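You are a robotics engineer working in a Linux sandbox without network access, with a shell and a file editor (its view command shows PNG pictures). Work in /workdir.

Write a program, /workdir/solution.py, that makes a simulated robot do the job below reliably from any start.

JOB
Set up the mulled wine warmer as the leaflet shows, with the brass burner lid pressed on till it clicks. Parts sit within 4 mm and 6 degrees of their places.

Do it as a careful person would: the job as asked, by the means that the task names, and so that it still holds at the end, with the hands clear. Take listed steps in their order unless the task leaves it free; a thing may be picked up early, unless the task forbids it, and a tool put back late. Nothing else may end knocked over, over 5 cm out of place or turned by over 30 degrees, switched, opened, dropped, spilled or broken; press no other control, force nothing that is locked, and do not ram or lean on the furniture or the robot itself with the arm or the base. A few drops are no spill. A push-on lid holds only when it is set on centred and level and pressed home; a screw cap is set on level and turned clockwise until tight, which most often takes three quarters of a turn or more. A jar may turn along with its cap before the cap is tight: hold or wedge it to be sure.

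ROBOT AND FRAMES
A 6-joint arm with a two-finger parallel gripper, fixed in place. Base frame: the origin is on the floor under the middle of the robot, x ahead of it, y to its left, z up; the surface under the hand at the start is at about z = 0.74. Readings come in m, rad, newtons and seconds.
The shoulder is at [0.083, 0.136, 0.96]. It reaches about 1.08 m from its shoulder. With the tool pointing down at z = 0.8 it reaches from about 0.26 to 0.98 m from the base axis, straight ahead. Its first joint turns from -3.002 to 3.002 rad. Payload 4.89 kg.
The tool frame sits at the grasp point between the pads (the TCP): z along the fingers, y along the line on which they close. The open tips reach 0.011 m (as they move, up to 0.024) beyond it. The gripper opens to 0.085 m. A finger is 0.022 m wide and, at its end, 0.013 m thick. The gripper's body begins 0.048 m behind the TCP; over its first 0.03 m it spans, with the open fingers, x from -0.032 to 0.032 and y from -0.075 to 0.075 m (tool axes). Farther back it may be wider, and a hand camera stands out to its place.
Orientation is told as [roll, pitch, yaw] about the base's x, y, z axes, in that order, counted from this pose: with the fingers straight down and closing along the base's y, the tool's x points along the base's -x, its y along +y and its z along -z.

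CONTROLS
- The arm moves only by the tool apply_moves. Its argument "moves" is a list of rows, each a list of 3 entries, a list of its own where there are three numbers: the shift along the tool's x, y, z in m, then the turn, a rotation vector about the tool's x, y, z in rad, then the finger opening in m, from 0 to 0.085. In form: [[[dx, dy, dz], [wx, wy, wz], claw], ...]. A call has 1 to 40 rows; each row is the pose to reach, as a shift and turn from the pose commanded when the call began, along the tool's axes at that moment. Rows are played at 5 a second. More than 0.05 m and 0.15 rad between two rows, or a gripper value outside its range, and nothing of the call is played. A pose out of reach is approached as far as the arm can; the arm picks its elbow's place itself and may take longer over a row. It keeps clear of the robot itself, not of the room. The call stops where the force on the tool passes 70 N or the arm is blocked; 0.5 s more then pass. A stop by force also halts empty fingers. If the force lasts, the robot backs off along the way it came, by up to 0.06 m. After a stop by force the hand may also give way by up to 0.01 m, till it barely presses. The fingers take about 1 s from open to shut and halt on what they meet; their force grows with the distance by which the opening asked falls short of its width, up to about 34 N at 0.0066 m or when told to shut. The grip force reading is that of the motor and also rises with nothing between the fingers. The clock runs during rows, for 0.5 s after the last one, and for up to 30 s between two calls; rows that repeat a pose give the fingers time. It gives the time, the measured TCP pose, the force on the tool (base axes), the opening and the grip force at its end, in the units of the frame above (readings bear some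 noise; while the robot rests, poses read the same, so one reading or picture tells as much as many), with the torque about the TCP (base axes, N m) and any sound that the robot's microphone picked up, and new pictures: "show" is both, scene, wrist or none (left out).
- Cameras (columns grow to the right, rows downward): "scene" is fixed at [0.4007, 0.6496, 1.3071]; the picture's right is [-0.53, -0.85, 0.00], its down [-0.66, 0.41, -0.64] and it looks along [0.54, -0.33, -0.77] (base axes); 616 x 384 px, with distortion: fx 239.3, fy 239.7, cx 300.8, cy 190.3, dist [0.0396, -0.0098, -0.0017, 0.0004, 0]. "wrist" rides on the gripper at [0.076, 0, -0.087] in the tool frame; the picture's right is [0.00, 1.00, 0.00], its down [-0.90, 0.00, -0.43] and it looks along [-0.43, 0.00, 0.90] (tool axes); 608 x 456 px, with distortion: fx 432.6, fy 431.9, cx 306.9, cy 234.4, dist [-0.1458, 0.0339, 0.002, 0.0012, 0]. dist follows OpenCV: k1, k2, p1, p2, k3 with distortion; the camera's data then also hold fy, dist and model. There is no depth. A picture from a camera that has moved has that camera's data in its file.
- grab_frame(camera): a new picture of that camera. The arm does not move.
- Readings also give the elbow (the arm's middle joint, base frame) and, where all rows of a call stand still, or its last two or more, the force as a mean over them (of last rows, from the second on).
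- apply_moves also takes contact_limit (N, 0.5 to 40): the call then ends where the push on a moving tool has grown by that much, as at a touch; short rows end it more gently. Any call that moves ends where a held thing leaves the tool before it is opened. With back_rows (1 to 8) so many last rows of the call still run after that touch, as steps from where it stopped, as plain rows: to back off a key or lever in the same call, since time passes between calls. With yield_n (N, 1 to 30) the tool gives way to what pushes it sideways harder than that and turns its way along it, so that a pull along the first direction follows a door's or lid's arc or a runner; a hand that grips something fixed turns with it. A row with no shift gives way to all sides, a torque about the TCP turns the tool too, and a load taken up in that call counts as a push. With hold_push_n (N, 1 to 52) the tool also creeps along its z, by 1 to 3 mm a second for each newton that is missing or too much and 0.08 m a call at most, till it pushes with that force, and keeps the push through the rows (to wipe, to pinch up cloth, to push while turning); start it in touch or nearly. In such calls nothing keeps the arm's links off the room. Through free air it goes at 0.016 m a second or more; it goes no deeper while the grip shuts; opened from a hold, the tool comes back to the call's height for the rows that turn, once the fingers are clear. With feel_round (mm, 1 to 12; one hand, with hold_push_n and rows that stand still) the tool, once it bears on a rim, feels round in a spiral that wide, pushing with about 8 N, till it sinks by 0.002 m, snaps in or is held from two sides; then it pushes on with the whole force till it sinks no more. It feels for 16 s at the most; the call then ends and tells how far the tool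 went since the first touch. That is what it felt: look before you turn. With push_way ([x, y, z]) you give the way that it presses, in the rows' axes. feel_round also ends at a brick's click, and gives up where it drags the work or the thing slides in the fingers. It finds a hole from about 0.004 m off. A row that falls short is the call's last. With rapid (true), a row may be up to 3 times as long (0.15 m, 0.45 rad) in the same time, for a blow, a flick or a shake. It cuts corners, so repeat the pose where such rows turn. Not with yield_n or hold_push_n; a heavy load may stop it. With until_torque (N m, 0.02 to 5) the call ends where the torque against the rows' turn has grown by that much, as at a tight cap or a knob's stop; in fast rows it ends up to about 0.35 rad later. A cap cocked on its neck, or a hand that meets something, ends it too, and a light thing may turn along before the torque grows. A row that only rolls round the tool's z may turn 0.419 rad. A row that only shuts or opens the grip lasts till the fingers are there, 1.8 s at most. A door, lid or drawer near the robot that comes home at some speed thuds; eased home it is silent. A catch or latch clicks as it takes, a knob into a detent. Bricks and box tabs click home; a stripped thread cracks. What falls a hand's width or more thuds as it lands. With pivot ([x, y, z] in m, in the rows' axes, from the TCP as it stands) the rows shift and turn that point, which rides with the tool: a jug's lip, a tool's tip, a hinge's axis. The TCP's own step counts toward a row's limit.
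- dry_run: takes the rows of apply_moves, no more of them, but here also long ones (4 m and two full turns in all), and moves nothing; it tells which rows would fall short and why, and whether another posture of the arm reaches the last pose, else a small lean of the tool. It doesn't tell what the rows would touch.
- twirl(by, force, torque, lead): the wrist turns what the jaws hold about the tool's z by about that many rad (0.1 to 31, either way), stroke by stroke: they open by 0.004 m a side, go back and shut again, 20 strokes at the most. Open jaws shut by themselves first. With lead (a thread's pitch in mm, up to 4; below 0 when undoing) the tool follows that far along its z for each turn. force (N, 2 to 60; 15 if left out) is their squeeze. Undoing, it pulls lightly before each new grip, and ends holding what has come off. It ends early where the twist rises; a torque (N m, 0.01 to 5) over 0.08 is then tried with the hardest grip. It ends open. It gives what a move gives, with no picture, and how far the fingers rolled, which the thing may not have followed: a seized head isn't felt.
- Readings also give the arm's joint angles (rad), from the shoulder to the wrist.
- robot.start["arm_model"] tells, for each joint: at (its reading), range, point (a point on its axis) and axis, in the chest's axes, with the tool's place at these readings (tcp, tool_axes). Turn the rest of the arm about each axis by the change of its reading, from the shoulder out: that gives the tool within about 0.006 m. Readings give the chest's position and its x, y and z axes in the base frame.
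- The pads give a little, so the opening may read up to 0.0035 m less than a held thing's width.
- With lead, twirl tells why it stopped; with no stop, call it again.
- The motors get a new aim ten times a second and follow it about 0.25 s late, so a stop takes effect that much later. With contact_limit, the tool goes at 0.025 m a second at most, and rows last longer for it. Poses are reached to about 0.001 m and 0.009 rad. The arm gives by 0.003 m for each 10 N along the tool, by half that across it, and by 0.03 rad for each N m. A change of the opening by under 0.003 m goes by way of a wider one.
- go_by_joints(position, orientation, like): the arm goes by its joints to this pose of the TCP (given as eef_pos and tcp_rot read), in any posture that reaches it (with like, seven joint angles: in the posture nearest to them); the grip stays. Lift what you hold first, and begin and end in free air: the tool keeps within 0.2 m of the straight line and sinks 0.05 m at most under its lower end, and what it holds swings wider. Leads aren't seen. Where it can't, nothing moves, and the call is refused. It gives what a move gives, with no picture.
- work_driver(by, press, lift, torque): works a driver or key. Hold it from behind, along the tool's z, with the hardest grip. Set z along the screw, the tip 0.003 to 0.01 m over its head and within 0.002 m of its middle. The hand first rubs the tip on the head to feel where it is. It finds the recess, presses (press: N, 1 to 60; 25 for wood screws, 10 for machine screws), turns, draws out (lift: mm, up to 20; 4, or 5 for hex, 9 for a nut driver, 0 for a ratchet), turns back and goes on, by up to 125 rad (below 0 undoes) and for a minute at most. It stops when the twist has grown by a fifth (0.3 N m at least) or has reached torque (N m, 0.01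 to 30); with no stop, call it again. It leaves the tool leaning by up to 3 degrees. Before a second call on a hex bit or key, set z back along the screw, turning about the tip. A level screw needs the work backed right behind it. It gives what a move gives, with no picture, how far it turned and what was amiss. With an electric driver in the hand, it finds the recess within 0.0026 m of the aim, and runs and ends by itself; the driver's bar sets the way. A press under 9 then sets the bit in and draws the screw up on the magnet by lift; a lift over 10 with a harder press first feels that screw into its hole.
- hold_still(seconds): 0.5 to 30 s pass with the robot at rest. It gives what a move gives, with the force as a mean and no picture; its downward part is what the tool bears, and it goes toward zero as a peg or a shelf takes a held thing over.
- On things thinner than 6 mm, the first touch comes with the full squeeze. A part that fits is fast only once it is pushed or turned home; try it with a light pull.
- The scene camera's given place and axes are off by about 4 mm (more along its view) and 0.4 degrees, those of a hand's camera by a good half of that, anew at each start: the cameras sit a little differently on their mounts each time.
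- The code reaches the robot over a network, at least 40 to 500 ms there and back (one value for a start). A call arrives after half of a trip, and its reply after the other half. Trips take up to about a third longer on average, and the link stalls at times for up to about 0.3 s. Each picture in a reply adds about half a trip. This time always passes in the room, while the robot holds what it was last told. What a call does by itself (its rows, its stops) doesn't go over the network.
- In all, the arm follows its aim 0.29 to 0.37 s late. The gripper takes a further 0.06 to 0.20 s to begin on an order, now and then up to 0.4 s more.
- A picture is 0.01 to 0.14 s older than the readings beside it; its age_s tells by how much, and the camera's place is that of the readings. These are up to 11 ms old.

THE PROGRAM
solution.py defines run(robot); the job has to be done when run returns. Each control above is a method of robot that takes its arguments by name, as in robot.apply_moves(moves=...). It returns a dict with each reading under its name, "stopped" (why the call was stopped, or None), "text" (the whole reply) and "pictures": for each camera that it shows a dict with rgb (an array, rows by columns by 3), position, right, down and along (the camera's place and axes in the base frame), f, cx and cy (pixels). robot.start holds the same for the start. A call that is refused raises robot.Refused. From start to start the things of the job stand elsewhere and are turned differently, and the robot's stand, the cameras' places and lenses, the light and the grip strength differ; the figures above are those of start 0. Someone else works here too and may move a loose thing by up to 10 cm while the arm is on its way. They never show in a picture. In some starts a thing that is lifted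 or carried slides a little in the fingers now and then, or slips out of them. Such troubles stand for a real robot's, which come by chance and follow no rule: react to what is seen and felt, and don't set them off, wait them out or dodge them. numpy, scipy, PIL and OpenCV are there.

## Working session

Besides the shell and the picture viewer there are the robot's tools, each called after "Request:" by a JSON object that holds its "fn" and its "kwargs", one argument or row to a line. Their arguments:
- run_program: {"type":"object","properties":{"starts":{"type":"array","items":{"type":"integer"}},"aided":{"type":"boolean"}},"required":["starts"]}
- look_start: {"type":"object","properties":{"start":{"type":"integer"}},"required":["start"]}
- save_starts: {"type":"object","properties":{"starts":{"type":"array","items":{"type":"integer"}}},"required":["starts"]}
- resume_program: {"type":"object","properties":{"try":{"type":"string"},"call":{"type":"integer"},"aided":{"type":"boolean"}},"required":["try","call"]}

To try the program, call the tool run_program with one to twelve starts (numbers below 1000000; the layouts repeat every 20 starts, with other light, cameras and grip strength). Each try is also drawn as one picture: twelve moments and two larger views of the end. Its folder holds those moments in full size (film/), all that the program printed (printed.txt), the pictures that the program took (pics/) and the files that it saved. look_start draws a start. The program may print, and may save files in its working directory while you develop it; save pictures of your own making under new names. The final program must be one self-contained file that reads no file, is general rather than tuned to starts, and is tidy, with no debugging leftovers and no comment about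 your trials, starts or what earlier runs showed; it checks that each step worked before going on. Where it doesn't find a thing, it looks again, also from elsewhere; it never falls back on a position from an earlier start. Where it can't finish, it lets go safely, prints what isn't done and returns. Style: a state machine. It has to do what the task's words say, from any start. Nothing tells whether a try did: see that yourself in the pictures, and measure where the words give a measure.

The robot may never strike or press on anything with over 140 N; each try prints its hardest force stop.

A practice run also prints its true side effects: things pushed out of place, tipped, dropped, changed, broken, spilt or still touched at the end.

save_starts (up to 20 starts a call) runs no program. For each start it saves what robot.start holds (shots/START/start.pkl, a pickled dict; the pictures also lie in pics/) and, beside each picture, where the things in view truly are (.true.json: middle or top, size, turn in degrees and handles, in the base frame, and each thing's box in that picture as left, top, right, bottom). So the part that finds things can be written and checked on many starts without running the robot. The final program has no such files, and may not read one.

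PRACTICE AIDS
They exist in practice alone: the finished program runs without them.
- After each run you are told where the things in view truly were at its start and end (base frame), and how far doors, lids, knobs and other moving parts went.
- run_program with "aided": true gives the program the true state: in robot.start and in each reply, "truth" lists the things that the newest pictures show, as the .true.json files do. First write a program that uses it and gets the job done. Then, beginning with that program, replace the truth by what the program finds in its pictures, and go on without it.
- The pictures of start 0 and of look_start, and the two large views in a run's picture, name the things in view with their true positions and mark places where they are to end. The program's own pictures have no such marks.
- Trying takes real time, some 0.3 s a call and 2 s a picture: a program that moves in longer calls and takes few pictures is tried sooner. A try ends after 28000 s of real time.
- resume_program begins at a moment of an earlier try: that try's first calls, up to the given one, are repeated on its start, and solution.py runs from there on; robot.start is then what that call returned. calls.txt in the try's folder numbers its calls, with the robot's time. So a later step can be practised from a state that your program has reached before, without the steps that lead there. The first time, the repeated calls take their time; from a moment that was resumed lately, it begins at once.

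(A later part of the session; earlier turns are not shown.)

```bash
cd /workdir && ./build.sh final && cp solution.py final_v7.py && rm -rf src_v7 && cp -r src src_v7 && cat src/a_base.py src/b_arm.py
```

```text
"""Sets up the mulled wine warmer in the order that its leaflet gives.

The fuel cup goes into the stand's ring, the burner lid is pressed onto the cup,
the kettle hangs in the forks, the spice basket goes into the kettle, the cradle
lies across the kettle and the sugar loaf stands in the cradle.

Things are found by fitting models of their shapes to the pictures. A state
machine (class Job) takes each part through look, grasp, carry, seat and check.
Lengths are in metres, angles in radians, poses are 4 x 4 matrices.
"""
from copy import copy
from dataclasses import dataclass, field
from heapq import heapify, heappop, heappush
from itertools import chain, islice, product

import cv2
import numpy as np
from scipy.ndimage import maximum_filter
from scipy.spatial.transform import Rotation

TABLE = 0.74
OPEN = 0.085
UP = np.array([0.0, 0.0, 1.0])
FINGERS_DOWN = np.diag([-1.0, 1.0, -1.0])


# ---------------------------------------------------------------- poses

def rigid(position=(0, 0, 0), rotation=None):
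    pose = np.eye(4)
    pose[:3, 3] = position
    if rotation is not None:
        pose[:3, :3] = rotation
    return pose


def turn(vector):
    return cv2.Rodrigues(np.array(vector, float))[0]


def rotvec(rotation):
    return Rotation.from_matrix(rotation).as_rotvec()


def level(position, yaw=0.0):
    return rigid(position, turn(yaw * UP))


def hand_at(position, yaw, lean=0.0):
    """The tool pointing down, its camera looking toward yaw; lean lifts the view."""
    return rigid(position, turn(yaw * UP) @ turn([0, -lean, 0]) @ FINGERS_DOWN)


def shifted(pose, by):
    return rigid(by) @ pose


def moved(pose, six):
    """A pose shifted along, and turned about, the base's axes."""
    return rigid(place(pose) + six[:3], turn(six[3:6]) @ pose[:3, :3])


def inverse(pose):
    return rigid(-pose[:3, :3].T @ pose[:3, 3], pose[:3, :3].T)


def apply(pose, points):
    return points @ pose[:3, :3].T + pose[:3, 3]


def place(pose):
    return pose[:3, 3].copy()


def yaw_of(pose):
    return np.arctan2(-pose[0, 1], pose[1, 1])


def tilt_of(pose):
    return np.arccos(np.clip(pose[2, 2], -1, 1))


def is_tipped(pose):
    return pose[2, 2] < 0.5


def is_lying(pose):
    return abs(pose[2, 2]) < 0.5


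def lean_of(hand):
    return np.pi - tilt_of(hand)


def wrap(angle, period=2 * np.pi):
    return (angle + period / 2) % period - period / 2


def bearing(point):
    return np.arctan2(point[1], point[0])


def heading(yaw):
    return np.array([np.cos(yaw), np.sin(yaw), 0.0])


def outline_of(points):
    return cv2.convexHull(np.float32(np.vstack(points)[:, :2]))


def beyond(outline, point):
    """How far a point lies outside an outline; below 0 inside it."""
    return -cv2.pointPolygonTest(outline, tuple(point[:2]), True)


def apart(a, b):
    """Distance between points, seen from above."""
    return np.linalg.norm(np.subtract(a, b)[..., :2], axis=-1)


# ---------------------------------------------------------------- the arm

ARM_AXIS = np.array([0.06, 0.0, 0.96])      # the first joint's axis, at the shoulder's height
ARM_LENGTH = 0.817                          # upper arm and forearm together
ROLL = 2.7                                  # how far the wrist is rolled at most, either way


def arm_bearing(point):
    """Direction of the arm's plane with the wrist at a point: the wrist is offset from it."""
    return bearing(point - ARM_AXIS) - np.arcsin(0.134 / max(apart(point, ARM_AXIS), 0.2))


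def wrist_joints(pose):
    """The middles of the wrist's three housings, from the hand to the forearm."""
    last = place(pose) - 0.242 * pose[:3, 2]
    left = heading(arm_bearing(last) + np.pi / 2)
    back = np.cross(left, pose[:3, 2])
    middle = last + 0.1 * back / np.linalg.norm(back)
    return last, middle, middle - 0.127 * left


def wrist_roll(pose):
    last, middle, _ = wrist_joints(pose)
    return bearing((middle - last) @ pose[:3, :3])


def stretch(pose):
    """How far the arm is stretched out; 1 with the elbow straight."""
    return np.linalg.norm(wrist_joints(pose)[2] - ARM_AXIS) / ARM_LENGTH


def cramp(pose):
    """How much too near to the robot the hand or the wrist is."""
    return max(0.0, 0.24 - apart(place(pose), ARM_AXIS),
               0.225 + 0.06 * lean_of(pose) - apart(wrist_joints(pose)[1], ARM_AXIS))


def reachable(pose):
    return (stretch(pose) < 0.985 and not cramp(pose) and abs(wrist_roll(pose)) < ROLL
            and min(joint[2] for joint in wrist_joints(pose)) > TABLE + 0.09)


def within_reach(pose):
    """The pose, rolled back and moved toward or away from the robot if the arm needs that."""
    outward = heading(bearing(place(pose) - ARM_AXIS))
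    for _ in range(5):
        shift = cramp(pose) - max(0.0, stretch(pose) - 0.985) * ARM_LENGTH
        if not shift:
            break
        pose = shifted(pose, shift * outward)
    roll = wrist_roll(pose)
    return pose @ level(0 * UP, roll - np.clip(roll, -ROLL - 0.15, ROLL + 0.15))


def path(start, goal, step=0.035, swing=0.13):
    """Poses along a straight line; the wrist rolls the way that stays inside its range."""
    yaws = [arm_bearing(place(pose)) + wrist_roll(pose) for pose in (start, goal)]
    leans = [turn(-yaw * UP) @ pose[:3, :3] for yaw, pose in zip(yaws, (start, goal))]
    lean = rotvec(leans[1] @ leans[0].T)
    shift, spin = place(goal) - place(start), yaws[1] - yaws[0]
    count = max(1, int(np.ceil(max(np.linalg.norm(shift) / step, np.linalg.norm(spin * UP + lean) / swing))))
    return [rigid(place(start) + t * shift, turn((yaws[0] + t * spin) * UP) @ turn(t * lean) @ leans[0])
            for t in np.arange(1, count + 1) / count]


def through(start, corners, *steps):
    """Poses along straight lines from one corner to the next."""
    poses = [start]
    for corner in corners:
        if np.abs(corner - poses[-1]).max() > 1e-4:
            poses += path(poses[-1], corner, *steps)
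    return poses[1:] or poses


class Arm:
    """Moves the tool to poses in the base frame and keeps track of the commanded pose."""

    ROWS = 40

    def __init__(self, robot):
        self.robot = robot
        self.reading = robot.start
        self.aim = self.pose
        self.claw = OPEN
        self.heard = ""

    @property
    def pose(self):
        rotation = Rotation.from_euler("xyz", self.reading["tcp_rot"]).as_matrix()
        return rigid(self.reading["eef_pos"], rotation @ FINGERS_DOWN)

    @property
    def opening(self):
        return self.reading["opening"]

    @property
    def holds(self):
        return self.opening > 0.002 and self.reading["grip_force"] > 1.0

    def rows(self, poses):
        steps = [inverse(self.aim) @ pose for pose in poses]
        return [[place(s).tolist(), rotvec(s[:3, :3]).tolist(), float(min(self.claw, OPEN))] for s in steps]

    def can_play(self, poses):
        """Asks, without moving, whether the arm would get through the poses."""
        some = poses[::-int(np.ceil(len(poses) / self.ROWS))][::-1]
        try:
            return "would fall short" not in self.robot.dry_run(moves=self.rows(some))["text"]
        except self.robot.Refused:
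            return False

    def play(self, poses, **options):
        """Plays the poses; tells whether the tool got to the last one without a stop."""
        for first in range(0, len(poses), self.ROWS):
            chunk = poses[first:first + self.ROWS]
            self.reading = self.robot.apply_moves(moves=self.rows(chunk), **options)
            self.heard += self.reading.get("heard") or ""
            self.aim = chunk[-1]
            left = inverse(self.aim) @ self.pose
            strayed = np.linalg.norm(place(left)) > 0.015 or np.linalg.norm(rotvec(left[:3, :3])) > 0.08
            if self.reading["stopped"] or "short by" in self.reading["text"] or strayed:
                self.aim = self.pose
                return False
        return True

    def move(self, goal, step=0.035, **options):
        poses = path(self.aim, goal, step)
        return self.play(poses + poses[-1:], **options)

    def land(self, goal, **options):
        """Moves to a pose and corrects what the readings show to be left over."""
        done = self.move(goal, **options)
        for _ in range(4):
            shift, spin = place(goal) - place(self.pose), rotvec(goal[:3, :3] @ self.pose[:3, :3].T)
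            if not done or (np.abs(shift).max() < 0.0005 and np.abs(spin).max() < 0.005):
                break
            done = self.move(moved(self.aim, 0.8 * np.concatenate([shift, spin])))
        return done

    def lift(self, height, step=0.02, **options):
        return self.move(shifted(self.aim, height * UP), step, **options)

    def grip(self, claw):
        self.claw = claw
        return self.play([self.aim] * 2)

    def unload(self):
        """Eases off a downward push."""
        for _ in range(6):
            push = self.reading["ft_force"][2]
            if push > 2.5:
                self.lift(0.00025 * push + 0.0005, 0.004)
            self.aim = self.pose

    def take_posture(self, base, shoulder, elbow):
        """Goes to these angles of the first three joints, with the fingers down."""
        like, model = [base, shoulder, 0.0, elbow, shoulder + elbow, np.pi / 2, 0.0], self.robot.start["arm_model"]
        pose = rigid(self.reading["chest position"], np.transpose(self.reading["chest axes"]))
        for point, axis, angle in zip(model["point"], model["axis"], np.subtract(like, model["at"])):
            pose = pose @ rigid(point, turn(angle * np.array(axis))) @ inverse(rigid(point))
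        self.reading = self.robot.go_by_joints(position=apply(pose, np.array(model["tcp"])).tolist(),
                                               orientation=[0.0, 0.0, wrap(base)], like=like)
        self.aim = self.pose

    def unfold(self):
        """Swings an arm that is bent over backward up, over and round to face its work."""
        base, shoulder = self.reading["joint angles"][:2]
        if shoulder < -0.8:
            facing = float(np.clip(arm_bearing(place(self.pose)), -1.1, 1.1))
            self.take_posture(base, -1.3, 1.1)
            for angle in np.linspace(base, facing, 3):
                self.take_posture(float(angle), -0.1, 1.1)
            self.take_posture(facing, -0.1, 1.55)
```

```bash
cd /workdir && cat src/c_shapes.py src/e_finder.py
```

```text
# ---------------------------------------------------------------- shapes
# A shape's frame is at the middle of its underside, z up, x along its length.

def circle(radius, z, count=40):
    angles = np.arange(count) * 2 * np.pi / count
    return np.column_stack([radius * np.cos(angles), radius * np.sin(angles), np.full(count, z)])


def lathe(*profile):
    """A convex round body from (radius, z) pairs."""
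    return np.vstack([circle(radius, z, 48) for radius, z in profile])


def box(xs, ys, zs):
    return np.array([[x, y, z] for x in xs for y in ys for z in zs], float)


def both_ends(points):
    return [points, points * [-1, -1, 1]]


def facing(direction, cone):
    """Says from where a mark can be seen: within this many degrees of a direction."""
    return np.cos(np.radians(cone)) * direction / np.linalg.norm(direction, axis=-1, keepdims=True)


ABOVE, BELOW, ANYWHERE = facing(UP, 75), facing(-UP, 75), 0 * UP
OUTSIDE = facing(circle(1.0, 0.0, 600), 70)     # for each point of a rim on an outer wall


def edge(points, tangents, contrast, seen_from):
    """An edge has a row for each point: place, tangent, from where it is seen, contrast."""
    return np.column_stack([*np.broadcast_arrays(points, tangents, seen_from), np.full(len(points), contrast)])


def rim(radius, z, seen_from=ABOVE, contrast=0):
    points = circle(radius, z, 600)
    return edge(points, np.cross(UP, points) / radius, contrast, seen_from)


def ridge(start, end, contrast=0, seen_from=ABOVE):
    start, end = np.array(start, float), np.array(end, float)
    points = start + np.outer((np.arange(60) + 0.5) / 60, end - start)
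    return edge(points, (end - start) / np.linalg.norm(end - start), contrast, seen_from)


@dataclass(eq=False)
class Shape:
    pieces: list                                    # convex bodies, as their corners
    edges: list = field(default_factory=list)       # edges that show inside the outline
    paint: list = field(default_factory=list)       # (colour, points that have it, from where)
    period: float = 0.0                             # turn after which it looks the same; 0: round
    core: "Shape" = None                            # what looks the same at any turn
    core_offset: float = 0.006                      # how far the core may be found from the middle
    contrast: int = 0                               # -1: darker than what is around it
    fine: list = field(default_factory=list)        # edges that only a close view shows
    lying: list = field(default_factory=list)       # edges that stand in for a faint outline when it lies
    walls: list = None                              # the convex bodies of a thing that is hollow
    tipped: tuple = ()                              # tilts at which it may come to rest after a fall
    roll: float = 0.0                               # how it must be turned about its own axis to lie on its side

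    @property
    def corners(self):
        return np.vstack(self.pieces)

    def bottom(self, pose):
        return apply(pose, self.corners)[:, 2].min()

    def swung(self, pose, rotation):
        """A pose turned about the shape's middle."""
        middle = rigid(apply(pose, self.corners[:, 2].max() / 2 * UP))
        return middle @ rigid(rotation=turn(rotation)) @ inverse(middle) @ pose

    def resting(self, tilt, z=TABLE):
        """Its pose over the origin, tipped by an angle and lying on a level plane."""
        pose = rigid(rotation=turn([0, tilt, 0]) @ turn(self.roll * UP))
        corners = apply(pose, self.corners)
        return shifted(pose, [-corners[:, 0].mean(), 0.0, z - corners[:, 2].min()])


def make_stand():
    plate = np.vstack([circle(radius, z, 24) + [x, y, 0] for radius, z in ((0.0198, 0), (0.0198, 0.009), (0.019, 0.01))
                       for x in (-0.08, 0.08) for y in (-0.04, 0.04)])
    pieces, thickness = [plate], (0.0793, 0.0847)
    for outline in ([(0.0258, 0.01), (0.0136, 0.0495)], [(0.0136, 0.0495), (0.0136, 0.1257)],
                    [(0.0136, 0.1257), (0.0207, 0.1423), (0.0207, 0.15)]):
        pieces += both_ends(np.vstack([box(thickness, (-y, y), [z]) for y, z in outline]))
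    prong = [(0.0133, 0.15), (0.0207, 0.15), (0.0207, 0.17), (0.017, 0.17), (0.0133, 0.162)]
    for side in (-1, 1):
        pieces += both_ends(np.vstack([box(thickness, [side * y], [z]) for y, z in prong]))
    dark = ("dark", np.vstack([circle(0.05, 0.01, 12), circle(0.036, 0.01, 8)]), ANYWHERE)
    core = Shape([], paint=[dark, ("light", circle(0.125, 0.0, 16), ANYWHERE)])
    return Shape(pieces, paint=[dark], period=np.pi, core=core, core_offset=0.04, contrast=-1)


def make_kettle():
    body = lathe((0.055, 0.0), (0.059, 0.004), (0.06, 0.08))
    arm = box((0.059, 0.088), (-0.012, 0.012), (0.077, 0.08))
    block = np.vstack([box((0.0874, 0.1197), (-0.0114, 0.0114), (0.074, 0.0868)),
                       box((0.0897, 0.1174), (-0.0136, 0.0136), (0.074, 0.0868)),
                       box((0.0897, 0.1174), (-0.0114, 0.0114), (0.0717, 0.089))])
    lip = rim(0.058, 0.08)
    sides = [ridge((end * 0.061, y, 0.08), (end * 0.083, y, 0.08)) for end in (-1, 1) for y in (-0.012, 0.012)]
    wall = circle(0.059, 0.08, 24)
    handles = both_ends(np.vstack([box((0.066, 0.074), (-0.005, 0.005), [0.08]),
                                   box((0.097, 0.11), (-0.005, 0.005), [0.089])]))
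    ends = [*both_ends(arm), *both_ends(block)]
    staves = [np.vstack([circle(radius, z, 20)[[k - 1, k]] for radius in (0.058, 0.0605) for z in (0.0, 0.08)])
              for k in range(20)]
    core = Shape([body], [lip], [("copper", wall, ANYWHERE)])
    paint = [("warm", np.vstack([wall, *handles]), ANYWHERE)]
    return Shape([body, *ends], [lip, rim(0.06, 0.08), *sides], paint, np.pi, core, 0.009,
                 walls=[lathe((0.058, 0.0), (0.058, 0.004)), *staves, *ends], tipped=(np.pi / 2,), roll=np.pi / 2)


def make_cradle():
    ring = lathe((0.0269, 0.0), (0.0276, 0.0173))
    strip = box((-0.0853, 0.0853), (-0.0117, 0.0117), (0.0, 0.0033))
    rims = [rim(0.0275, 0.017), rim(0.0238, 0.016)]
    steel = ("plain", circle(0.014, 0.003, 8), ANYWHERE)
    slots = [ridge((x + side * 0.0014, -0.013, 0.0037), (x + side * 0.0014, 0.013, 0.0037), side)
             for x in (-0.012, 0.0, 0.012) for side in (-1, 1)]
    return Shape([ring, strip], rims + slots, [steel], np.pi, Shape([ring], rims, [steel]), tipped=(np.pi,))


def on_leaflet(points):
    """Points given across and up the leaflet's face, which leans back."""
    across, up = np.array(points, float).T
    return np.column_stack([across - 0.134, up * 0.5, up * 0.866])


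def make_leaflet():
    """Its frame is on its lower edge, under the dark picture "from above"."""
    board = on_leaflet([(x, y) for x in (-0.21, 0.21) for y in (0.0, 0.305)])
    foot = box((-0.344, 0.076), (0.0, 0.193), [0.0])
    frame = [ridge(*on_leaflet(ends), 0, ANYWHERE) for ends in (
        [(0.09, 0.02), (0.178, 0.02)], [(0.09, 0.079), (0.178, 0.079)],
        [(0.084, 0.024), (0.084, 0.04)], [(0.184, 0.024), (0.184, 0.04)])]
    ink = on_leaflet([(x, y) for x in (0.092, 0.176) for y in (0.028, 0.036, 0.064, 0.072)]
                     + [(-0.016, 0.028), (0.016, 0.025), (-0.154, 0.209), (-0.122, 0.2)])
    paper = on_leaflet([(x, y) for x in (-0.18, -0.09, -0.05, 0.05) for y in (0.025, 0.05, 0.07)])
    pot = on_leaflet([(-0.006, 0.047), (0.006, 0.047), (-0.137, 0.137)])
    core = Shape([], paint=[("dark", circle(0.042, 0.043, 16), ANYWHERE),
                            ("light", circle(0.075, 0.043, 12), ANYWHERE)])
    paint = [("dark", ink, ANYWHERE), ("light", paper, ANYWHERE), ("copper", pot, ANYWHERE)]
    return Shape([np.vstack([board, foot])], frame, paint, 2 * np.pi, core, 0.04)


def make_cup():
    edges = [rim(0.024, 0.0344), rim(0.0208, 0.0344), rim(0.0225, 0.0, BELOW)]
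    bead = [rim(0.0242, 0.0272, OUTSIDE, -1), rim(0.0242, 0.0292, OUTSIDE, 1)]
    paint = [("blue", circle(0.012, 0.032, 8), ABOVE), ("plain", circle(0.012, 0.0, 8), BELOW)]
    return Shape([lathe((0.0225, 0.0), (0.0242, 0.0015), (0.0242, 0.0344))], edges, paint,
                 fine=bead, tipped=(np.pi / 2, np.pi))


def make_lid():
    return Shape([lathe((0.0274, 0.0), (0.0274, 0.0104)), lathe((0.016, 0.01), (0.016, 0.022))],
                 [rim(0.0107, 0.0224), rim(0.0245, 0.0, BELOW)],
                 [("brass", circle(0.022, 0.01, 12), ANYWHERE)], tipped=(np.pi,))


def make_basket():
    pieces = [lathe((0.019, 0.0), (0.0197, 0.004), (0.0197, 0.05)), lathe((0.02, 0.05), (0.02, 0.0583))]
    edges = [rim(0.0168, 0.0583), rim(0.019, 0.0, BELOW)]
    band = [rim(0.02, 0.0583, OUTSIDE), rim(0.02, 0.0488, OUTSIDE, -1), rim(0.02, 0.0507, OUTSIDE, 1)]
    seam = [rim(0.02, 0.049, OUTSIDE, 1), rim(0.02, 0.0506, OUTSIDE, -1)]
    side = facing(heading(np.pi), 50)
    paint = [("copper", circle(0.011, 0.055, 10), ABOVE), ("plain", circle(0.0205, 0.058, 12), ANYWHERE),
             ("plain", circle(0.011, 0.0, 10), BELOW),
             ("pierced", box([-0.016], (-0.013, 0.0, 0.013), (0.011, 0.027, 0.043)), side),
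             ("unpierced", np.vstack([box([0.0], (-0.028, 0.028), (0.015, 0.04)),
                                      box([-0.018], (-0.008, 0.008), (-0.003, 0.056))]), side)]
    return Shape(pieces, edges, paint, fine=band, lying=seam, tipped=(np.pi / 2, np.pi))


def make_loaf():
    return Shape([lathe((0.021, 0.0), (0.0228, 0.002), (0.0202, 0.05), (0.013, 0.092), (0.0046, 0.102))], [],
                 [("smooth", np.outer((0.01, 0.03, 0.05, 0.07, 0.085), UP), ANYWHERE)], tipped=(1.63,))


SHAPES = {"stand": make_stand(), "leaflet": make_leaflet(), "kettle": make_kettle(), "cup": make_cup(),
          "lid": make_lid(), "basket": make_basket(), "cradle": make_cradle(), "loaf": make_loaf()}


def finger_pieces(opening):
    """The two fingers with their links, in the tool's frame."""
    half = min(opening, OPEN) / 2
    tip = 0.024 - 0.013 * (2 * half / OPEN) ** 2.3
    pad = box((-0.0115, 0.0115), (half, half + 0.014), (tip - 0.04, tip))
    link = box((-0.02, 0.02), (half, half + 0.036), (tip - 0.06, tip - 0.036))
    return both_ends(pad) + both_ends(link)


# ---------------------------------------------------------------- finding things

CERTAIN = 0.85      # a score that ends a search
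SURE = 0.7          # one that tells a thing from others at a distance
SEEN = 0.55         # one that confirms it where it is expected
HINT = 0.4          # one that is worth a closer look


@dataclass
class Sighting:
    pose: np.ndarray
    score: float = 0.0


def settle(shape, pose, views, spread=ON_TABLE, reaches=(5, 3, 2, 2), colours=False):
    """Fits a shape from a guess and scores it on the two views that show it best."""
    pose, = fit([(shape, pose, views)], spread, reaches)
    rated = sorted((agreement(view, shape, pose, colours) for view in views), key=np.prod)
    scores, weights = np.transpose(rated[-2:])
    return Sighting(pose, float(scores @ weights / max(1.0, weights.sum())))


def travelled(name, before, after):
    """How far a thing has gone between two poses, at its foot or at its ends."""
    shape = SHAPES[name]
    spin = abs(wrap(yaw_of(inverse(before) @ after), shape.period)) if shape.period else 0.0
    axis = np.outer([0.0, shape.corners[:, 2].max()], UP)
    return max(*np.linalg.norm(apply(after, axis) - apply(before, axis), axis=1), 0.1 * spin)


def on_table(shape, pose):
    return any(np.abs(shape.resting(tilt)[2, 2:] - pose[2, 2:]).max() < 2e-4 for tilt in (0.0, *shape.tipped))


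def freedom(shape, pose):
    """How a thing that was seen in this pose may be off it."""
    return ON_TABLE if on_table(shape, pose) and not (shape.roll and is_lying(pose)) else PERCHED


def best_of(sightings, enough):
    """The first sighting that is good enough, else the best one."""
    best = None
    for sighting in sightings:
        if best is None or sighting.score > best.score:
            best = sighting
        if best.score >= enough:
            break
    return best


def sightings_in(views, shape, allowed, tilt=0.0, z=TABLE, spread=ON_TABLE, toward=None):
    """Fits a shape that rests on a level plane at the likely places in these views, the likeliest first."""
    rest = (shape.core or shape).resting(tilt, z) if tilt else level(z * UP)
    rests = [level(0 * UP, yaw) @ rest for yaw in np.radians(np.arange(0, 360, 15 if 0 < tilt < 3 else 360))]
    guesses = [(rank, -score, view, pose) for view in views
               for rank, (score, pose) in enumerate(candidates(view, shape, rests, allowed, 4))]
    reaches = (5, 3, 2, 2)
    for _, _, view, pose in sorted(guesses, key=lambda guess: guess[:2]):
        if 0 < tilt < 3:
            poses = search_tilted(view, shape, pose)
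            spread, reaches = (PERCHED, (8, 5, 3, 2, 2)) if shape.period else (spread, reaches)
        elif toward is None:
            poses = [search_near(view, shape, pose, shape.core_offset)]
        else:
            pose = level(place(pose), bearing(place(pose) - toward) - np.pi / 2)
            poses = [search_near(view, shape, pose, shape.core_offset, 1.4)]
        first = best_of((settle(shape, pose, [view], spread, reaches, colours=True) for pose in poses), 1.0)
        if first.score > 0.3 and allowed(place(first.pose)):
            yield settle(shape, first.pose, views, spread, (4, 2, 2), colours=True)


def sightings_askew(views, shape, pose):
    """Fits a shape that is tilted from a pose, this way and that."""
    for tilt, way in [(0.0, 0.0), *product((0.25, 0.5, 0.8), np.arange(8) * np.pi / 4)]:
        guess = shape.swung(pose, tilt * heading(way))
        guess = shifted(guess, (shape.bottom(pose) - shape.bottom(guess)) * UP)
        found = settle(shape, guess, views, PERCHED, (12, 8, 5, 3, 2, 2), colours=True)
        if shape.bottom(found.pose) > TABLE - 0.003:
            yield found


def sightings_spun(views, shape, pose):
    """Fits a shape that isn't round at each turn about its own axis."""
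    for spin in np.arange(0.12, shape.period, 0.12):
        yield settle(shape, pose @ level(0 * UP, spin), views, freedom(shape, pose), colours=True)


def sightings_near(view, shape, pose, spread, allowed=lambda spots: True):
    """Fits a shape where it was last and, failing that, in wider and wider circles round that place."""
    yield settle(shape, pose, [view], spread)
    yield (near := settle(shape, search_near(view, shape, pose, 0.02, 0.3), [view], spread, colours=True))
    if near.score < SEEN:
        tilt = min((0.0, *shape.tipped), key=lambda tilt: abs(tilt - tilt_of(pose)))
        z = TABLE if on_table(shape, pose) else shape.bottom(pose)
        yield from sightings_in([view], shape, lambda spots: allowed(spots) & (apart(spots, place(pose)) < 0.16),
                                tilt, z, spread)


def after_slide(view, shape, pose, down):
    """The pose of a pinched part that may have slid down."""
    guesses = [shifted(pose, by * down) for by in np.arange(-0.006, 0.0121, 0.0015)]
    found = best_of((settle(shape, guess, [view], PINCHED, (3, 2, 2)) for guess in guesses), 1.0)
    slid = (place(found.pose) - place(pose)) @ down
    return shifted(pose, slid * down) if found.score > SEEN and abs(slid) > 0.0015 else pose


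def after_swing(view, shape, pose):
    """The pose of a part that hangs from its wall."""
    found = settle(shape, pose, [view], HANGING, (4, 3, 2, 2))
    if found.score < SURE:
        guesses = [nudge([0, 0, by, 0, swing, 0]) @ pose for swing in (0, 0.2, -0.2) for by in (0, 0.008)]
        others = (settle(shape, guess, [view], HANGING, (20, 13, 8, 5, 3, 2, 2)) for guess in guesses)
        other = best_of(others, SURE + 0.05)
        found = other if other.score > found.score + 0.1 else found
    return found.pose if found.score > HINT else pose


def after_spin(view, shape, pose):
    """The pose of a held part that may have turned about its own axis."""
    guesses = [pose @ level(0 * UP, spin) for spin in sorted(np.arange(-12, 13) * 0.02, key=abs)]
    found = best_of((settle(shape, guess, [view], PINCHED, (4, 3, 2)) for guess in guesses), CERTAIN)
    spin = yaw_of(inverse(pose) @ found.pose)
    return pose @ level(0 * UP, spin) if found.score > SEEN and abs(spin) > 0.012 else pose
```

```bash
cd /workdir && cat src/d_vision.py
```

```text
# ---------------------------------------------------------------- pictures

def ramp(value, low, high):
    return np.clip((value - low) / (high - low), 0, 1).astype(np.float32)


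def dottedness(grey):
    """For each pixel, how thick small dark dots lie around it."""
    shade = np.log(cv2.GaussianBlur(grey, (0, 0), 0.85) + 20)
    xx, yy, xy = (cv2.Sobel(shade, cv2.CV_32F, *order) / 4 for order in ((2, 0), (0, 2), (1, 1)))
    return cv2.GaussianBlur(np.maximum((xx + yy) / 2 - np.hypot((xx - yy) / 2, xy), 0), (0, 0), 3.5)


def nudge(six):
    return rigid(six[:3], turn(six[3:6]))


class View:
    """A picture with its camera. mount is how far the camera sits from its stated place."""

    DIRECTIONS = 12

    def __init__(self, picture, mount=None, hand=None, opening=OPEN):
        axes = np.column_stack([picture["right"], picture["down"], picture["along"]])
        self.stated = rigid(picture["position"], Rotation.from_matrix(axes).as_matrix())
        self.mount = np.zeros(6) if mount is None else mount
        self.hand = hand
        self.focal = np.array([picture["f"], picture.get("fy", picture["f"])])
        self.centre = np.array([picture["cx"], picture["cy"]])
        self.dist = np.array(picture.get("dist", np.zeros(5)), float)
        self.rgb = np.asarray(picture["rgb"])[:, :, :3]
        self.size = np.array(self.rgb.shape[1::-1])
        self.blocked = self.mask([] if hand is None else [apply(hand, piece) for piece in finger_pieces(opening)])
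        smooth = cv2.GaussianBlur(self.rgb.astype(np.float32), (0, 0), 0.8)
        self.slope = np.stack([cv2.Sobel(smooth, cv2.CV_32F, 1 - k, k, ksize=3) / 8 for k in (0, 1)])
        self.steepness = np.sqrt((self.slope ** 2).sum((0, 3)))
        self.noise = max(0.5, np.median(self.steepness[(self.blocked == 0) & (self.rgb.min(2) < 250)]))
        self.maps = {}

    @property
    def pose(self):
        return self.stated @ nudge(self.mount)

    def from_hand(self):
        """The same picture with the tool's frame in place of the base's."""
        view = copy(self)
        view.stated, view.hand = inverse(self.hand) @ self.stated, np.eye(4)
        return view

    def flat(self, points, pose=None):
        """Undistorted picture coordinates of points, and their depth."""
        local = apply(inverse(self.pose if pose is None else pose), points)
        return local[..., :2] / np.maximum(local[..., 2:], 0.005), local[..., 2]

    def project(self, points, pose=None):
        flat, _ = self.flat(points, pose)
        x, y = flat[..., 0], flat[..., 1]
        k1, k2, p1, p2, k3 = self.dist
        r = np.minimum(x * x + y * y, 3.0)
        gain = 1 + r * (k1 + r * (k2 + r * k3))
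        return self.centre + self.focal * np.stack([x * gain + 2 * p1 * x * y + p2 * (r + 2 * x * x),
                                                    y * gain + 2 * p2 * x * y + p1 * (r + 2 * y * y)], -1)

    def on_plane(self, pixels, z):
        """Where the pixels' rays meet a level plane; far off where they don't."""
        matrix = np.array([[self.focal[0], 0, self.centre[0]], [0, self.focal[1], self.centre[1]], [0, 0, 1]])
        flat = cv2.undistortPoints(pixels.reshape(-1, 1, 2).astype(float), matrix, self.dist)[:, 0]
        rays = np.column_stack([flat, np.ones(len(flat))]) @ self.pose[:3, :3].T
        return place(self.pose) + rays * (z - self.pose[2, 3]) / np.minimum(rays[:, 2:], -0.01)

    def mask(self, pieces):
        mask = np.zeros(self.rgb.shape[:2], np.uint8)
        for piece in pieces:
            if self.flat(piece)[1].max() > 0.02:
                pixels = np.clip(self.project(piece), -3000, 3000).round().astype(np.int32)
                cv2.fillConvexPoly(mask, cv2.convexHull(pixels), 1)
        return cv2.dilate(mask, np.ones((7, 7), np.uint8))

    def past(self, pieces):
        """The same picture less what these bodies hide."""
        view = copy(self)
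        view.blocked = self.blocked | self.mask(pieces)
        return view

    def index(self, pixels):
        """Rows and columns of pixels, and which of them can be seen."""
        whole = np.clip(pixels, 0, self.size - 1).round().astype(int)
        inside = ((pixels > 2) & (pixels < self.size - 3)).all(-1)
        return whole[..., 1], whole[..., 0], inside & (self.blocked[whole[..., 1], whole[..., 0]] == 0)

    def colour(self, name):
        """For each pixel, from 0 to 1, how much it has this colour."""
        if name not in self.maps:
            rgb = cv2.GaussianBlur(self.rgb.astype(np.float32), (0, 0), 0.7)
            grey = rgb.mean(2)
            white = np.median(rgb[grey >= np.percentile(grey, 55)], axis=0)
            hue, saturation, value = cv2.split(cv2.cvtColor(rgb / white, cv2.COLOR_RGB2HSV))
            tinted = ramp(saturation, 0.22, 0.4) * ramp(value, 0.08, 0.16)
            light = ramp(value, 0.42, 0.58)
            edges = cv2.GaussianBlur(self.steepness, (0, 0), 1.5)
            pierced = ramp(dottedness(grey), 0.001, 0.003)
            self.maps.update(
                dark=(1 - light) * (1 - tinted * ramp(saturation, 0.4, 0.6)),
                light=light * (1 - tinted),
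                plain=1 - ramp(saturation, 0.35, 0.55),
                smooth=ramp(value, 0.5, 0.7) * (1 - tinted) * (1 - ramp(edges - self.noise, 6, 14)),
                pierced=pierced * (1 - tinted),
                unpierced=1 - pierced,
                blue=ramp(saturation, 0.1, 0.25) * ramp(abs(hue - 205), 35, 20) * ramp(value, 0.2, 0.35),
                warm=ramp(saturation, 0.15, 0.35) * ramp(abs(hue - 33), 35, 27),
                brass=tinted * ramp(abs(hue - 46), 16, 10),
                copper=tinted * ramp(abs(wrap(hue - 20, 360)), 22, 15))
        return self.maps[name]

    def edge_maps(self, slack):
        """For each direction and pixel, from 0 to 1: is an edge that faces this way near?"""
        if slack not in self.maps:
            gx, gy = self.slope
            xx, yy, xy = (gx * gx).sum(2), (gy * gy).sum(2), (gx * gy).sum(2)
            steep, facing = np.sqrt(xx + yy), 0.5 * np.arctan2(2 * xy, xx - yy)
            steep = np.maximum(steep - 0.7 * cv2.GaussianBlur(steep, (0, 0), 3) - self.noise, 0)
            strength = steep / (steep + 1.5 * self.noise + 0.5)
            disc = cv2.getStructuringElement(cv2.MORPH_ELLIPSE, (2 * slack + 1,) * 2)
            maps = np.stack([
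                cv2.dilate(strength * np.maximum(np.cos(2 * (facing - k * np.pi / self.DIRECTIONS)), 0) ** 2, disc)
                for k in range(self.DIRECTIONS)])
            self.maps[slack] = maps - 0.5 * np.roll(maps, self.DIRECTIONS // 2, axis=0)
        return self.maps[slack]

    def nearest_edges(self, pixels, normals, reach, contrast):
        """How far along each normal the likeliest edge lies, and whether there is one."""
        steps = np.arange(-reach - 0.5, reach + 0.75, 0.5)
        along = (pixels[:, None] + normals[:, None] * steps[:, None]).astype(np.float32)
        slope = np.stack([cv2.remap(part, along, None, cv2.INTER_CUBIC, borderMode=cv2.BORDER_REPLICATE)
                          for part in self.slope], -1)
        across = np.einsum("nsck,nk->nsc", slope, normals)
        steep = np.linalg.norm(across, axis=2)
        askew = np.linalg.norm(np.einsum("nsck,nk->nsc", slope, normals[:, ::-1] * [1, -1]), axis=2)
        middle = steep[:, 1:-1]
        peak = (middle >= steep[:, 2:]) & (middle > steep[:, :-2]) & (middle > 2.2 * self.noise)
        peak &= (askew[:, 1:-1] < 0.6 * middle) & (contrast[:, None] * across.sum(2)[:, 1:-1] <= 0)
        merit = peak * np.sqrt(middle) * np.exp(-0.5 * (steps[1:-1] / (0.6 * reach)) ** 2)
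        best, each = merit.argmax(1) + 1, np.arange(len(pixels))
        before, at, after = (steep[each, best + k] for k in (-1, 0, 1))
        offset = steps[best] + 0.25 * (before - after) / np.minimum(before - 2 * at + after, -1e-6)
        return offset, merit.max(1) > 0


def pixel_size(view, point):
    return np.linalg.norm(point - place(view.pose)) / view.focal[0]


def is_close(view, pose):
    return bool(pixel_size(view, place(pose)) < 0.00043)


def in_sight(view, pose, points, seen_from):
    """Which marks on a shape face the camera."""
    to_camera = apply(inverse(pose), place(view.pose)) - points
    return (seen_from * (to_camera / np.linalg.norm(to_camera, axis=-1, keepdims=True) - seen_from)).sum(-1) >= 0


def paint_in_sight(view, shape, pose):
    return [(name, apply(pose, points)) for name, points, seen_from in shape.paint
            if in_sight(view, pose, points.mean(0), seen_from)]


def trace(view, shape, pose, spacing=4.0):
    """The shape's outline and inner edges as this view has them.

    Gives points in the shape's frame, their pixels, their normals in the picture
    (outward on the outline) and the contrast to be expected at each.
    """
    hulls = []
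    for piece in shape.pieces:
        flat = view.flat(apply(pose, piece))[0] * view.focal
        order = cv2.convexHull(flat.astype(np.float32), returnPoints=False)[:, 0]
        if len(order) > 2:
            hulls.append((piece[order], flat[order]))
    runs = []
    for corners, flat in hulls:
        sides = np.roll(corners, -1, 0) - corners
        lengths = np.linalg.norm(np.roll(flat, -1, 0) - flat, axis=1)
        ends = np.cumsum(lengths)
        marks = np.arange(spacing / 2, ends[-1], max(spacing, ends[-1] / 400))
        side = np.searchsorted(ends, marks)
        points = corners[side] + sides[side] * (1 - (ends[side] - marks) / lengths[side])[:, None]
        seen = view.flat(apply(pose, points))[0] * view.focal
        free = np.ones(len(points), bool)
        for _, other in hulls:
            if other is not flat:
                way = np.roll(other, -1, 0) - other
                way /= np.linalg.norm(way, axis=1, keepdims=True) + 1e-9
                to = seen[:, None] - other
                free &= (way[:, 0] * to[..., 1] - way[:, 1] * to[..., 0]).min(1) < -0.7
        tangents = sides[side] / np.linalg.norm(sides[side], axis=1, keepdims=True)
        runs.append(edge(points, tangents, shape.contrast, ANYWHERE)[free])
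    for line in shape.edges + (shape.lying if is_lying(pose) else shape.fine * is_close(view, pose)):
        pitch = np.linalg.norm(np.diff(view.flat(apply(pose, line[:, :3]))[0] * view.focal, axis=0), axis=1).mean()
        line = line[::max(1, round(spacing / max(pitch, 0.01)))]
        runs.append(line[in_sight(view, pose, line[:, :3], line[:, 6:9])])
    runs = np.vstack(runs + [np.zeros((0, 10))])
    pixels = view.project(apply(pose, runs[:, :3]))
    way = view.project(apply(pose, runs[:, :3] + 1e-4 * runs[:, 3:6])) - pixels
    normals = way[:, ::-1] * [1, -1] / (np.linalg.norm(way, axis=1, keepdims=True) + 1e-12)
    return runs[:, :3], pixels, normals, runs[:, 9]


def seen_mean(values, seen):
    """Mean over the last axis of what can be seen; less where under 70 % can."""
    return (values * seen).sum(-1) / np.maximum(seen.sum(-1), 0.7 * seen.shape[-1])


def paint_scores(view, shape, pose, shifts):
    scores, paint = np.ones(len(shifts)), paint_in_sight(view, shape, pose)
    for name, points in paint:
        rows, columns, seen = view.index(view.project(points + shifts[:, None]))
        scores *= np.maximum(seen_mean(view.colour(name)[rows, columns], seen), 0.02) ** (1 / len(paint))
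    return scores


def scan(view, shape, pose, shifts, slack, most=70):
    """How well edges and colours agree with the shape at each shift from a pose."""
    paint = paint_scores(view, shape, pose, shifts)
    likely = paint > 0.25
    if not likely.any():
        return 0 * paint
    points, _, normals, _ = trace(view, shape, pose)
    if not len(points):
        return paint
    keep = np.linspace(0, len(points) - 1, min(most, len(points))).astype(int)
    facing = np.round(np.arctan2(normals[keep, 1], normals[keep, 0]) / np.pi * View.DIRECTIONS).astype(int)
    rows, columns, seen = view.index(view.project(apply(pose, points[keep]) + shifts[likely, None]))
    scores = np.zeros(len(shifts))
    scores[likely] = seen_mean(view.edge_maps(slack)[facing % View.DIRECTIONS, rows, columns], seen)
    return scores * (0.3 + 0.7 * paint)


def grid(reach, step):
    ticks = np.arange(-round(reach / step), round(reach / step) + 1) * step
    return box(ticks, ticks, [0.0])


def best_shifts(view, shape, poses, reach):
    """Each pose at the shift within a reach that suits it best; the best of them first."""
    pixel = pixel_size(view, place(poses[0]))
    step = max(2.5 * pixel, reach / 9)
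    shifts, slack = grid(reach, step), int(np.clip(round(0.6 * step / pixel), 1, 6))
    scores = np.array([scan(view, shape, pose, shifts, slack) for pose in poses])
    return [shifted(poses[k], shifts[scores[k].argmax()]) for k in np.argsort(-scores.max(1), kind="stable")]


def search_near(view, shape, pose, reach, swing=np.pi):
    """The best pose within a reach and a turn about the vertical from a given one."""
    swing, step = min(swing, shape.period / 2), max(2.5 * pixel_size(view, place(pose)), reach / 9)
    yaws = np.arange(-swing, swing + 1e-6, np.clip(1.6 * step / np.abs(shape.corners[:, 0]).max(), 0.03, 0.15))
    return best_shifts(view, shape, [rigid(place(pose), turn(yaw * UP) @ pose[:3, :3]) for yaw in yaws], reach)[0]


def search_tilted(view, shape, pose):
    """The best few poses near that of a tilted shape, also end for end and spun about its own axis."""
    ends, spins = (0.0, np.pi)[:1 + is_lying(pose)], np.arange(0, shape.period + 0.01, 0.2)
    poses = [shape.swung(pose, (end + by) * UP) @ level(0 * UP, spin)
             for end, by, spin in product(ends, (0.0, -0.13, 0.13), spins)]
    return best_shifts(view, shape, poses, shape.core_offset)[:6]


def candidates(view, shape, rests, allowed, count):
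    """The likeliest poses in the whole picture for a shape in one of these poses, shifted about."""
    core, tile = shape.core or shape, 24
    stride = 5 if view.pose[2, 3] - rests[0][2, 3] < 0.42 and view.hand is not None else 3
    columns, rows = np.meshgrid(*[np.arange(0, size, stride) for size in view.size])
    places = view.on_plane(np.stack([columns, rows], -1), rests[0][2, 3]).reshape(*rows.shape, 3)
    usable = allowed(places) & (np.linalg.norm(places - place(view.pose), axis=2) < 1.6)
    shifts, scores = places * [1, 1, 0], np.zeros((*rows.shape, len(rests)))
    for top in range(0, rows.shape[0], tile):
        for left in range(0, rows.shape[1], tile):
            part = np.s_[top:top + tile, left:left + tile]
            spots = shifts[part][usable[part]]
            if len(spots):
                middle = spots.mean(0)
                scores[part][usable[part]] = np.transpose(
                    [scan(view, core, shifted(rest, middle), spots - middle, (stride + 1) // 2, 50) for rest in rests])
    found, best = [], scores.max(2)
    peaks = (best == maximum_filter(best, 5)) & (best > 0.1)
    ranked = sorted(zip(best[peaks], shifts[peaks], scores[peaks].argmax(1)), key=lambda peak: -peak[0])
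    for score, spot, number in ranked:
        pose = shifted(rests[number], spot)
        if all(apart(place(pose), place(other)) > max(0.02, shape.core_offset) for _, other in found):
            found.append((score, pose))
            if len(found) == count:
                break
    return found


ON_TABLE = (0.02, 0.02, 1e-5, 1e-5, 1e-5, 0.3)
PERCHED = (0.02, 0.02, 0.01, 0.2, 0.2, 0.3)
IN_PLACE = (0.005, 0.005, 1e-5, 1e-5, 1e-5, 0.003)
PINCHED = (0.0003, 0.0002, 0.001, 0.003, 0.005, 0.012)
HANGING = (0.003, 0.003, 0.003, 0.04, 0.04, 0.04)
MOUNT_SPREAD = np.array([0.002, 0.002, 0.004, 0.005, 0.005, 0.005])


def fit(items, spread=ON_TABLE, reaches=(5, 3, 2, 2), mount=None):
    """Refines the poses of (shape, pose, views) items on the edges in their views.

    spread is how far each pose may be off (shift, turn). With mount, the place of
    the camera that took the views is refined too.
    """
    spreads = np.concatenate([spread] * len(items) + [MOUNT_SPREAD] * (mount is not None))
    values = np.zeros(len(spreads))
    if mount is not None:
        values[-6:] = mount

    def misses(values, matches):
        result = []
        for number, view, points, targets, normals in matches:
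            camera = view.pose if mount is None else view.stated @ nudge(values[-6:])
            pose = moved(items[number][1], values[6 * number:])
            result.append(((view.project(apply(pose, points), camera) - targets) * normals).sum(1))
        return np.concatenate(result)

    for reach in reaches:
        matches = []
        for number, (shape, pose, views) in enumerate(items):
            for view in views:
                points, pixels, normals, contrast = trace(view, shape, moved(pose, values[6 * number:]))
                seen = np.flatnonzero(view.index(pixels)[2])
                if len(seen):
                    offset, found = view.nearest_edges(pixels[seen], normals[seen], reach, contrast[seen])
                    seen, offset = seen[found], offset[found, None]
                    matches.append((number, view, points[seen], pixels[seen] + offset * normals[seen], normals[seen]))
        if not matches:
            break
        miss = misses(values, matches)
        slopes = np.column_stack([(misses(values + 1e-5 * unit, matches) - miss) / 1e-5 * size
                                  for unit, size in zip(np.eye(len(values)), spreads)])
        change = np.zeros(len(values))
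        for width in reach * np.array([1.0, 0.5, 0.3, 0.25, 0.25]):
            weights = 0.5 / (1 + ((miss + slopes @ change) / width) ** 2)
            change = -np.linalg.solve(slopes.T @ (slopes * weights[:, None]) + np.eye(len(values)),
                                      slopes.T @ (weights * miss) + values / spreads)
        values += change * spreads
        if mount is not None:
            mount[:] = values[-6:]
    return [moved(pose, values[6 * number:]) for number, (_, pose, _) in enumerate(items)]


def agreement(view, shape, pose, colours=False):
    """The share of the shape's edges that the view bears out, and from 0 to 1 whether enough of them are in sight.

    With colours, the share is less for wrong ones; close up, glare makes them useless.
    """
    _, pixels, normals, contrast = trace(view, shape, pose)
    seen = view.index(pixels)[2]
    if seen.sum() < 12:
        return 0.0, 0.0
    slack = 1.4 if is_close(view, pose) else 1.0
    offset, found = view.nearest_edges(pixels[seen], normals[seen], round(2 * slack), contrast[seen])
    edges = (found * ramp(abs(offset), 1.6 * slack, 0.7 * slack)).mean()
    if shape.lying and is_lying(pose):
        edges /= 0.8
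    for name, points in paint_in_sight(view, shape, pose) if colours and not is_close(view, pose) else []:
        rows, columns, shown = view.index(view.project(points))
        edges *= ramp(view.colour(name)[rows, columns][shown].mean(), 0.0, 0.6) if shown.any() else 0.8
    return edges, max(ramp(seen.mean(), 0.2, 0.7), ramp(seen.sum(), 40, 130))
```

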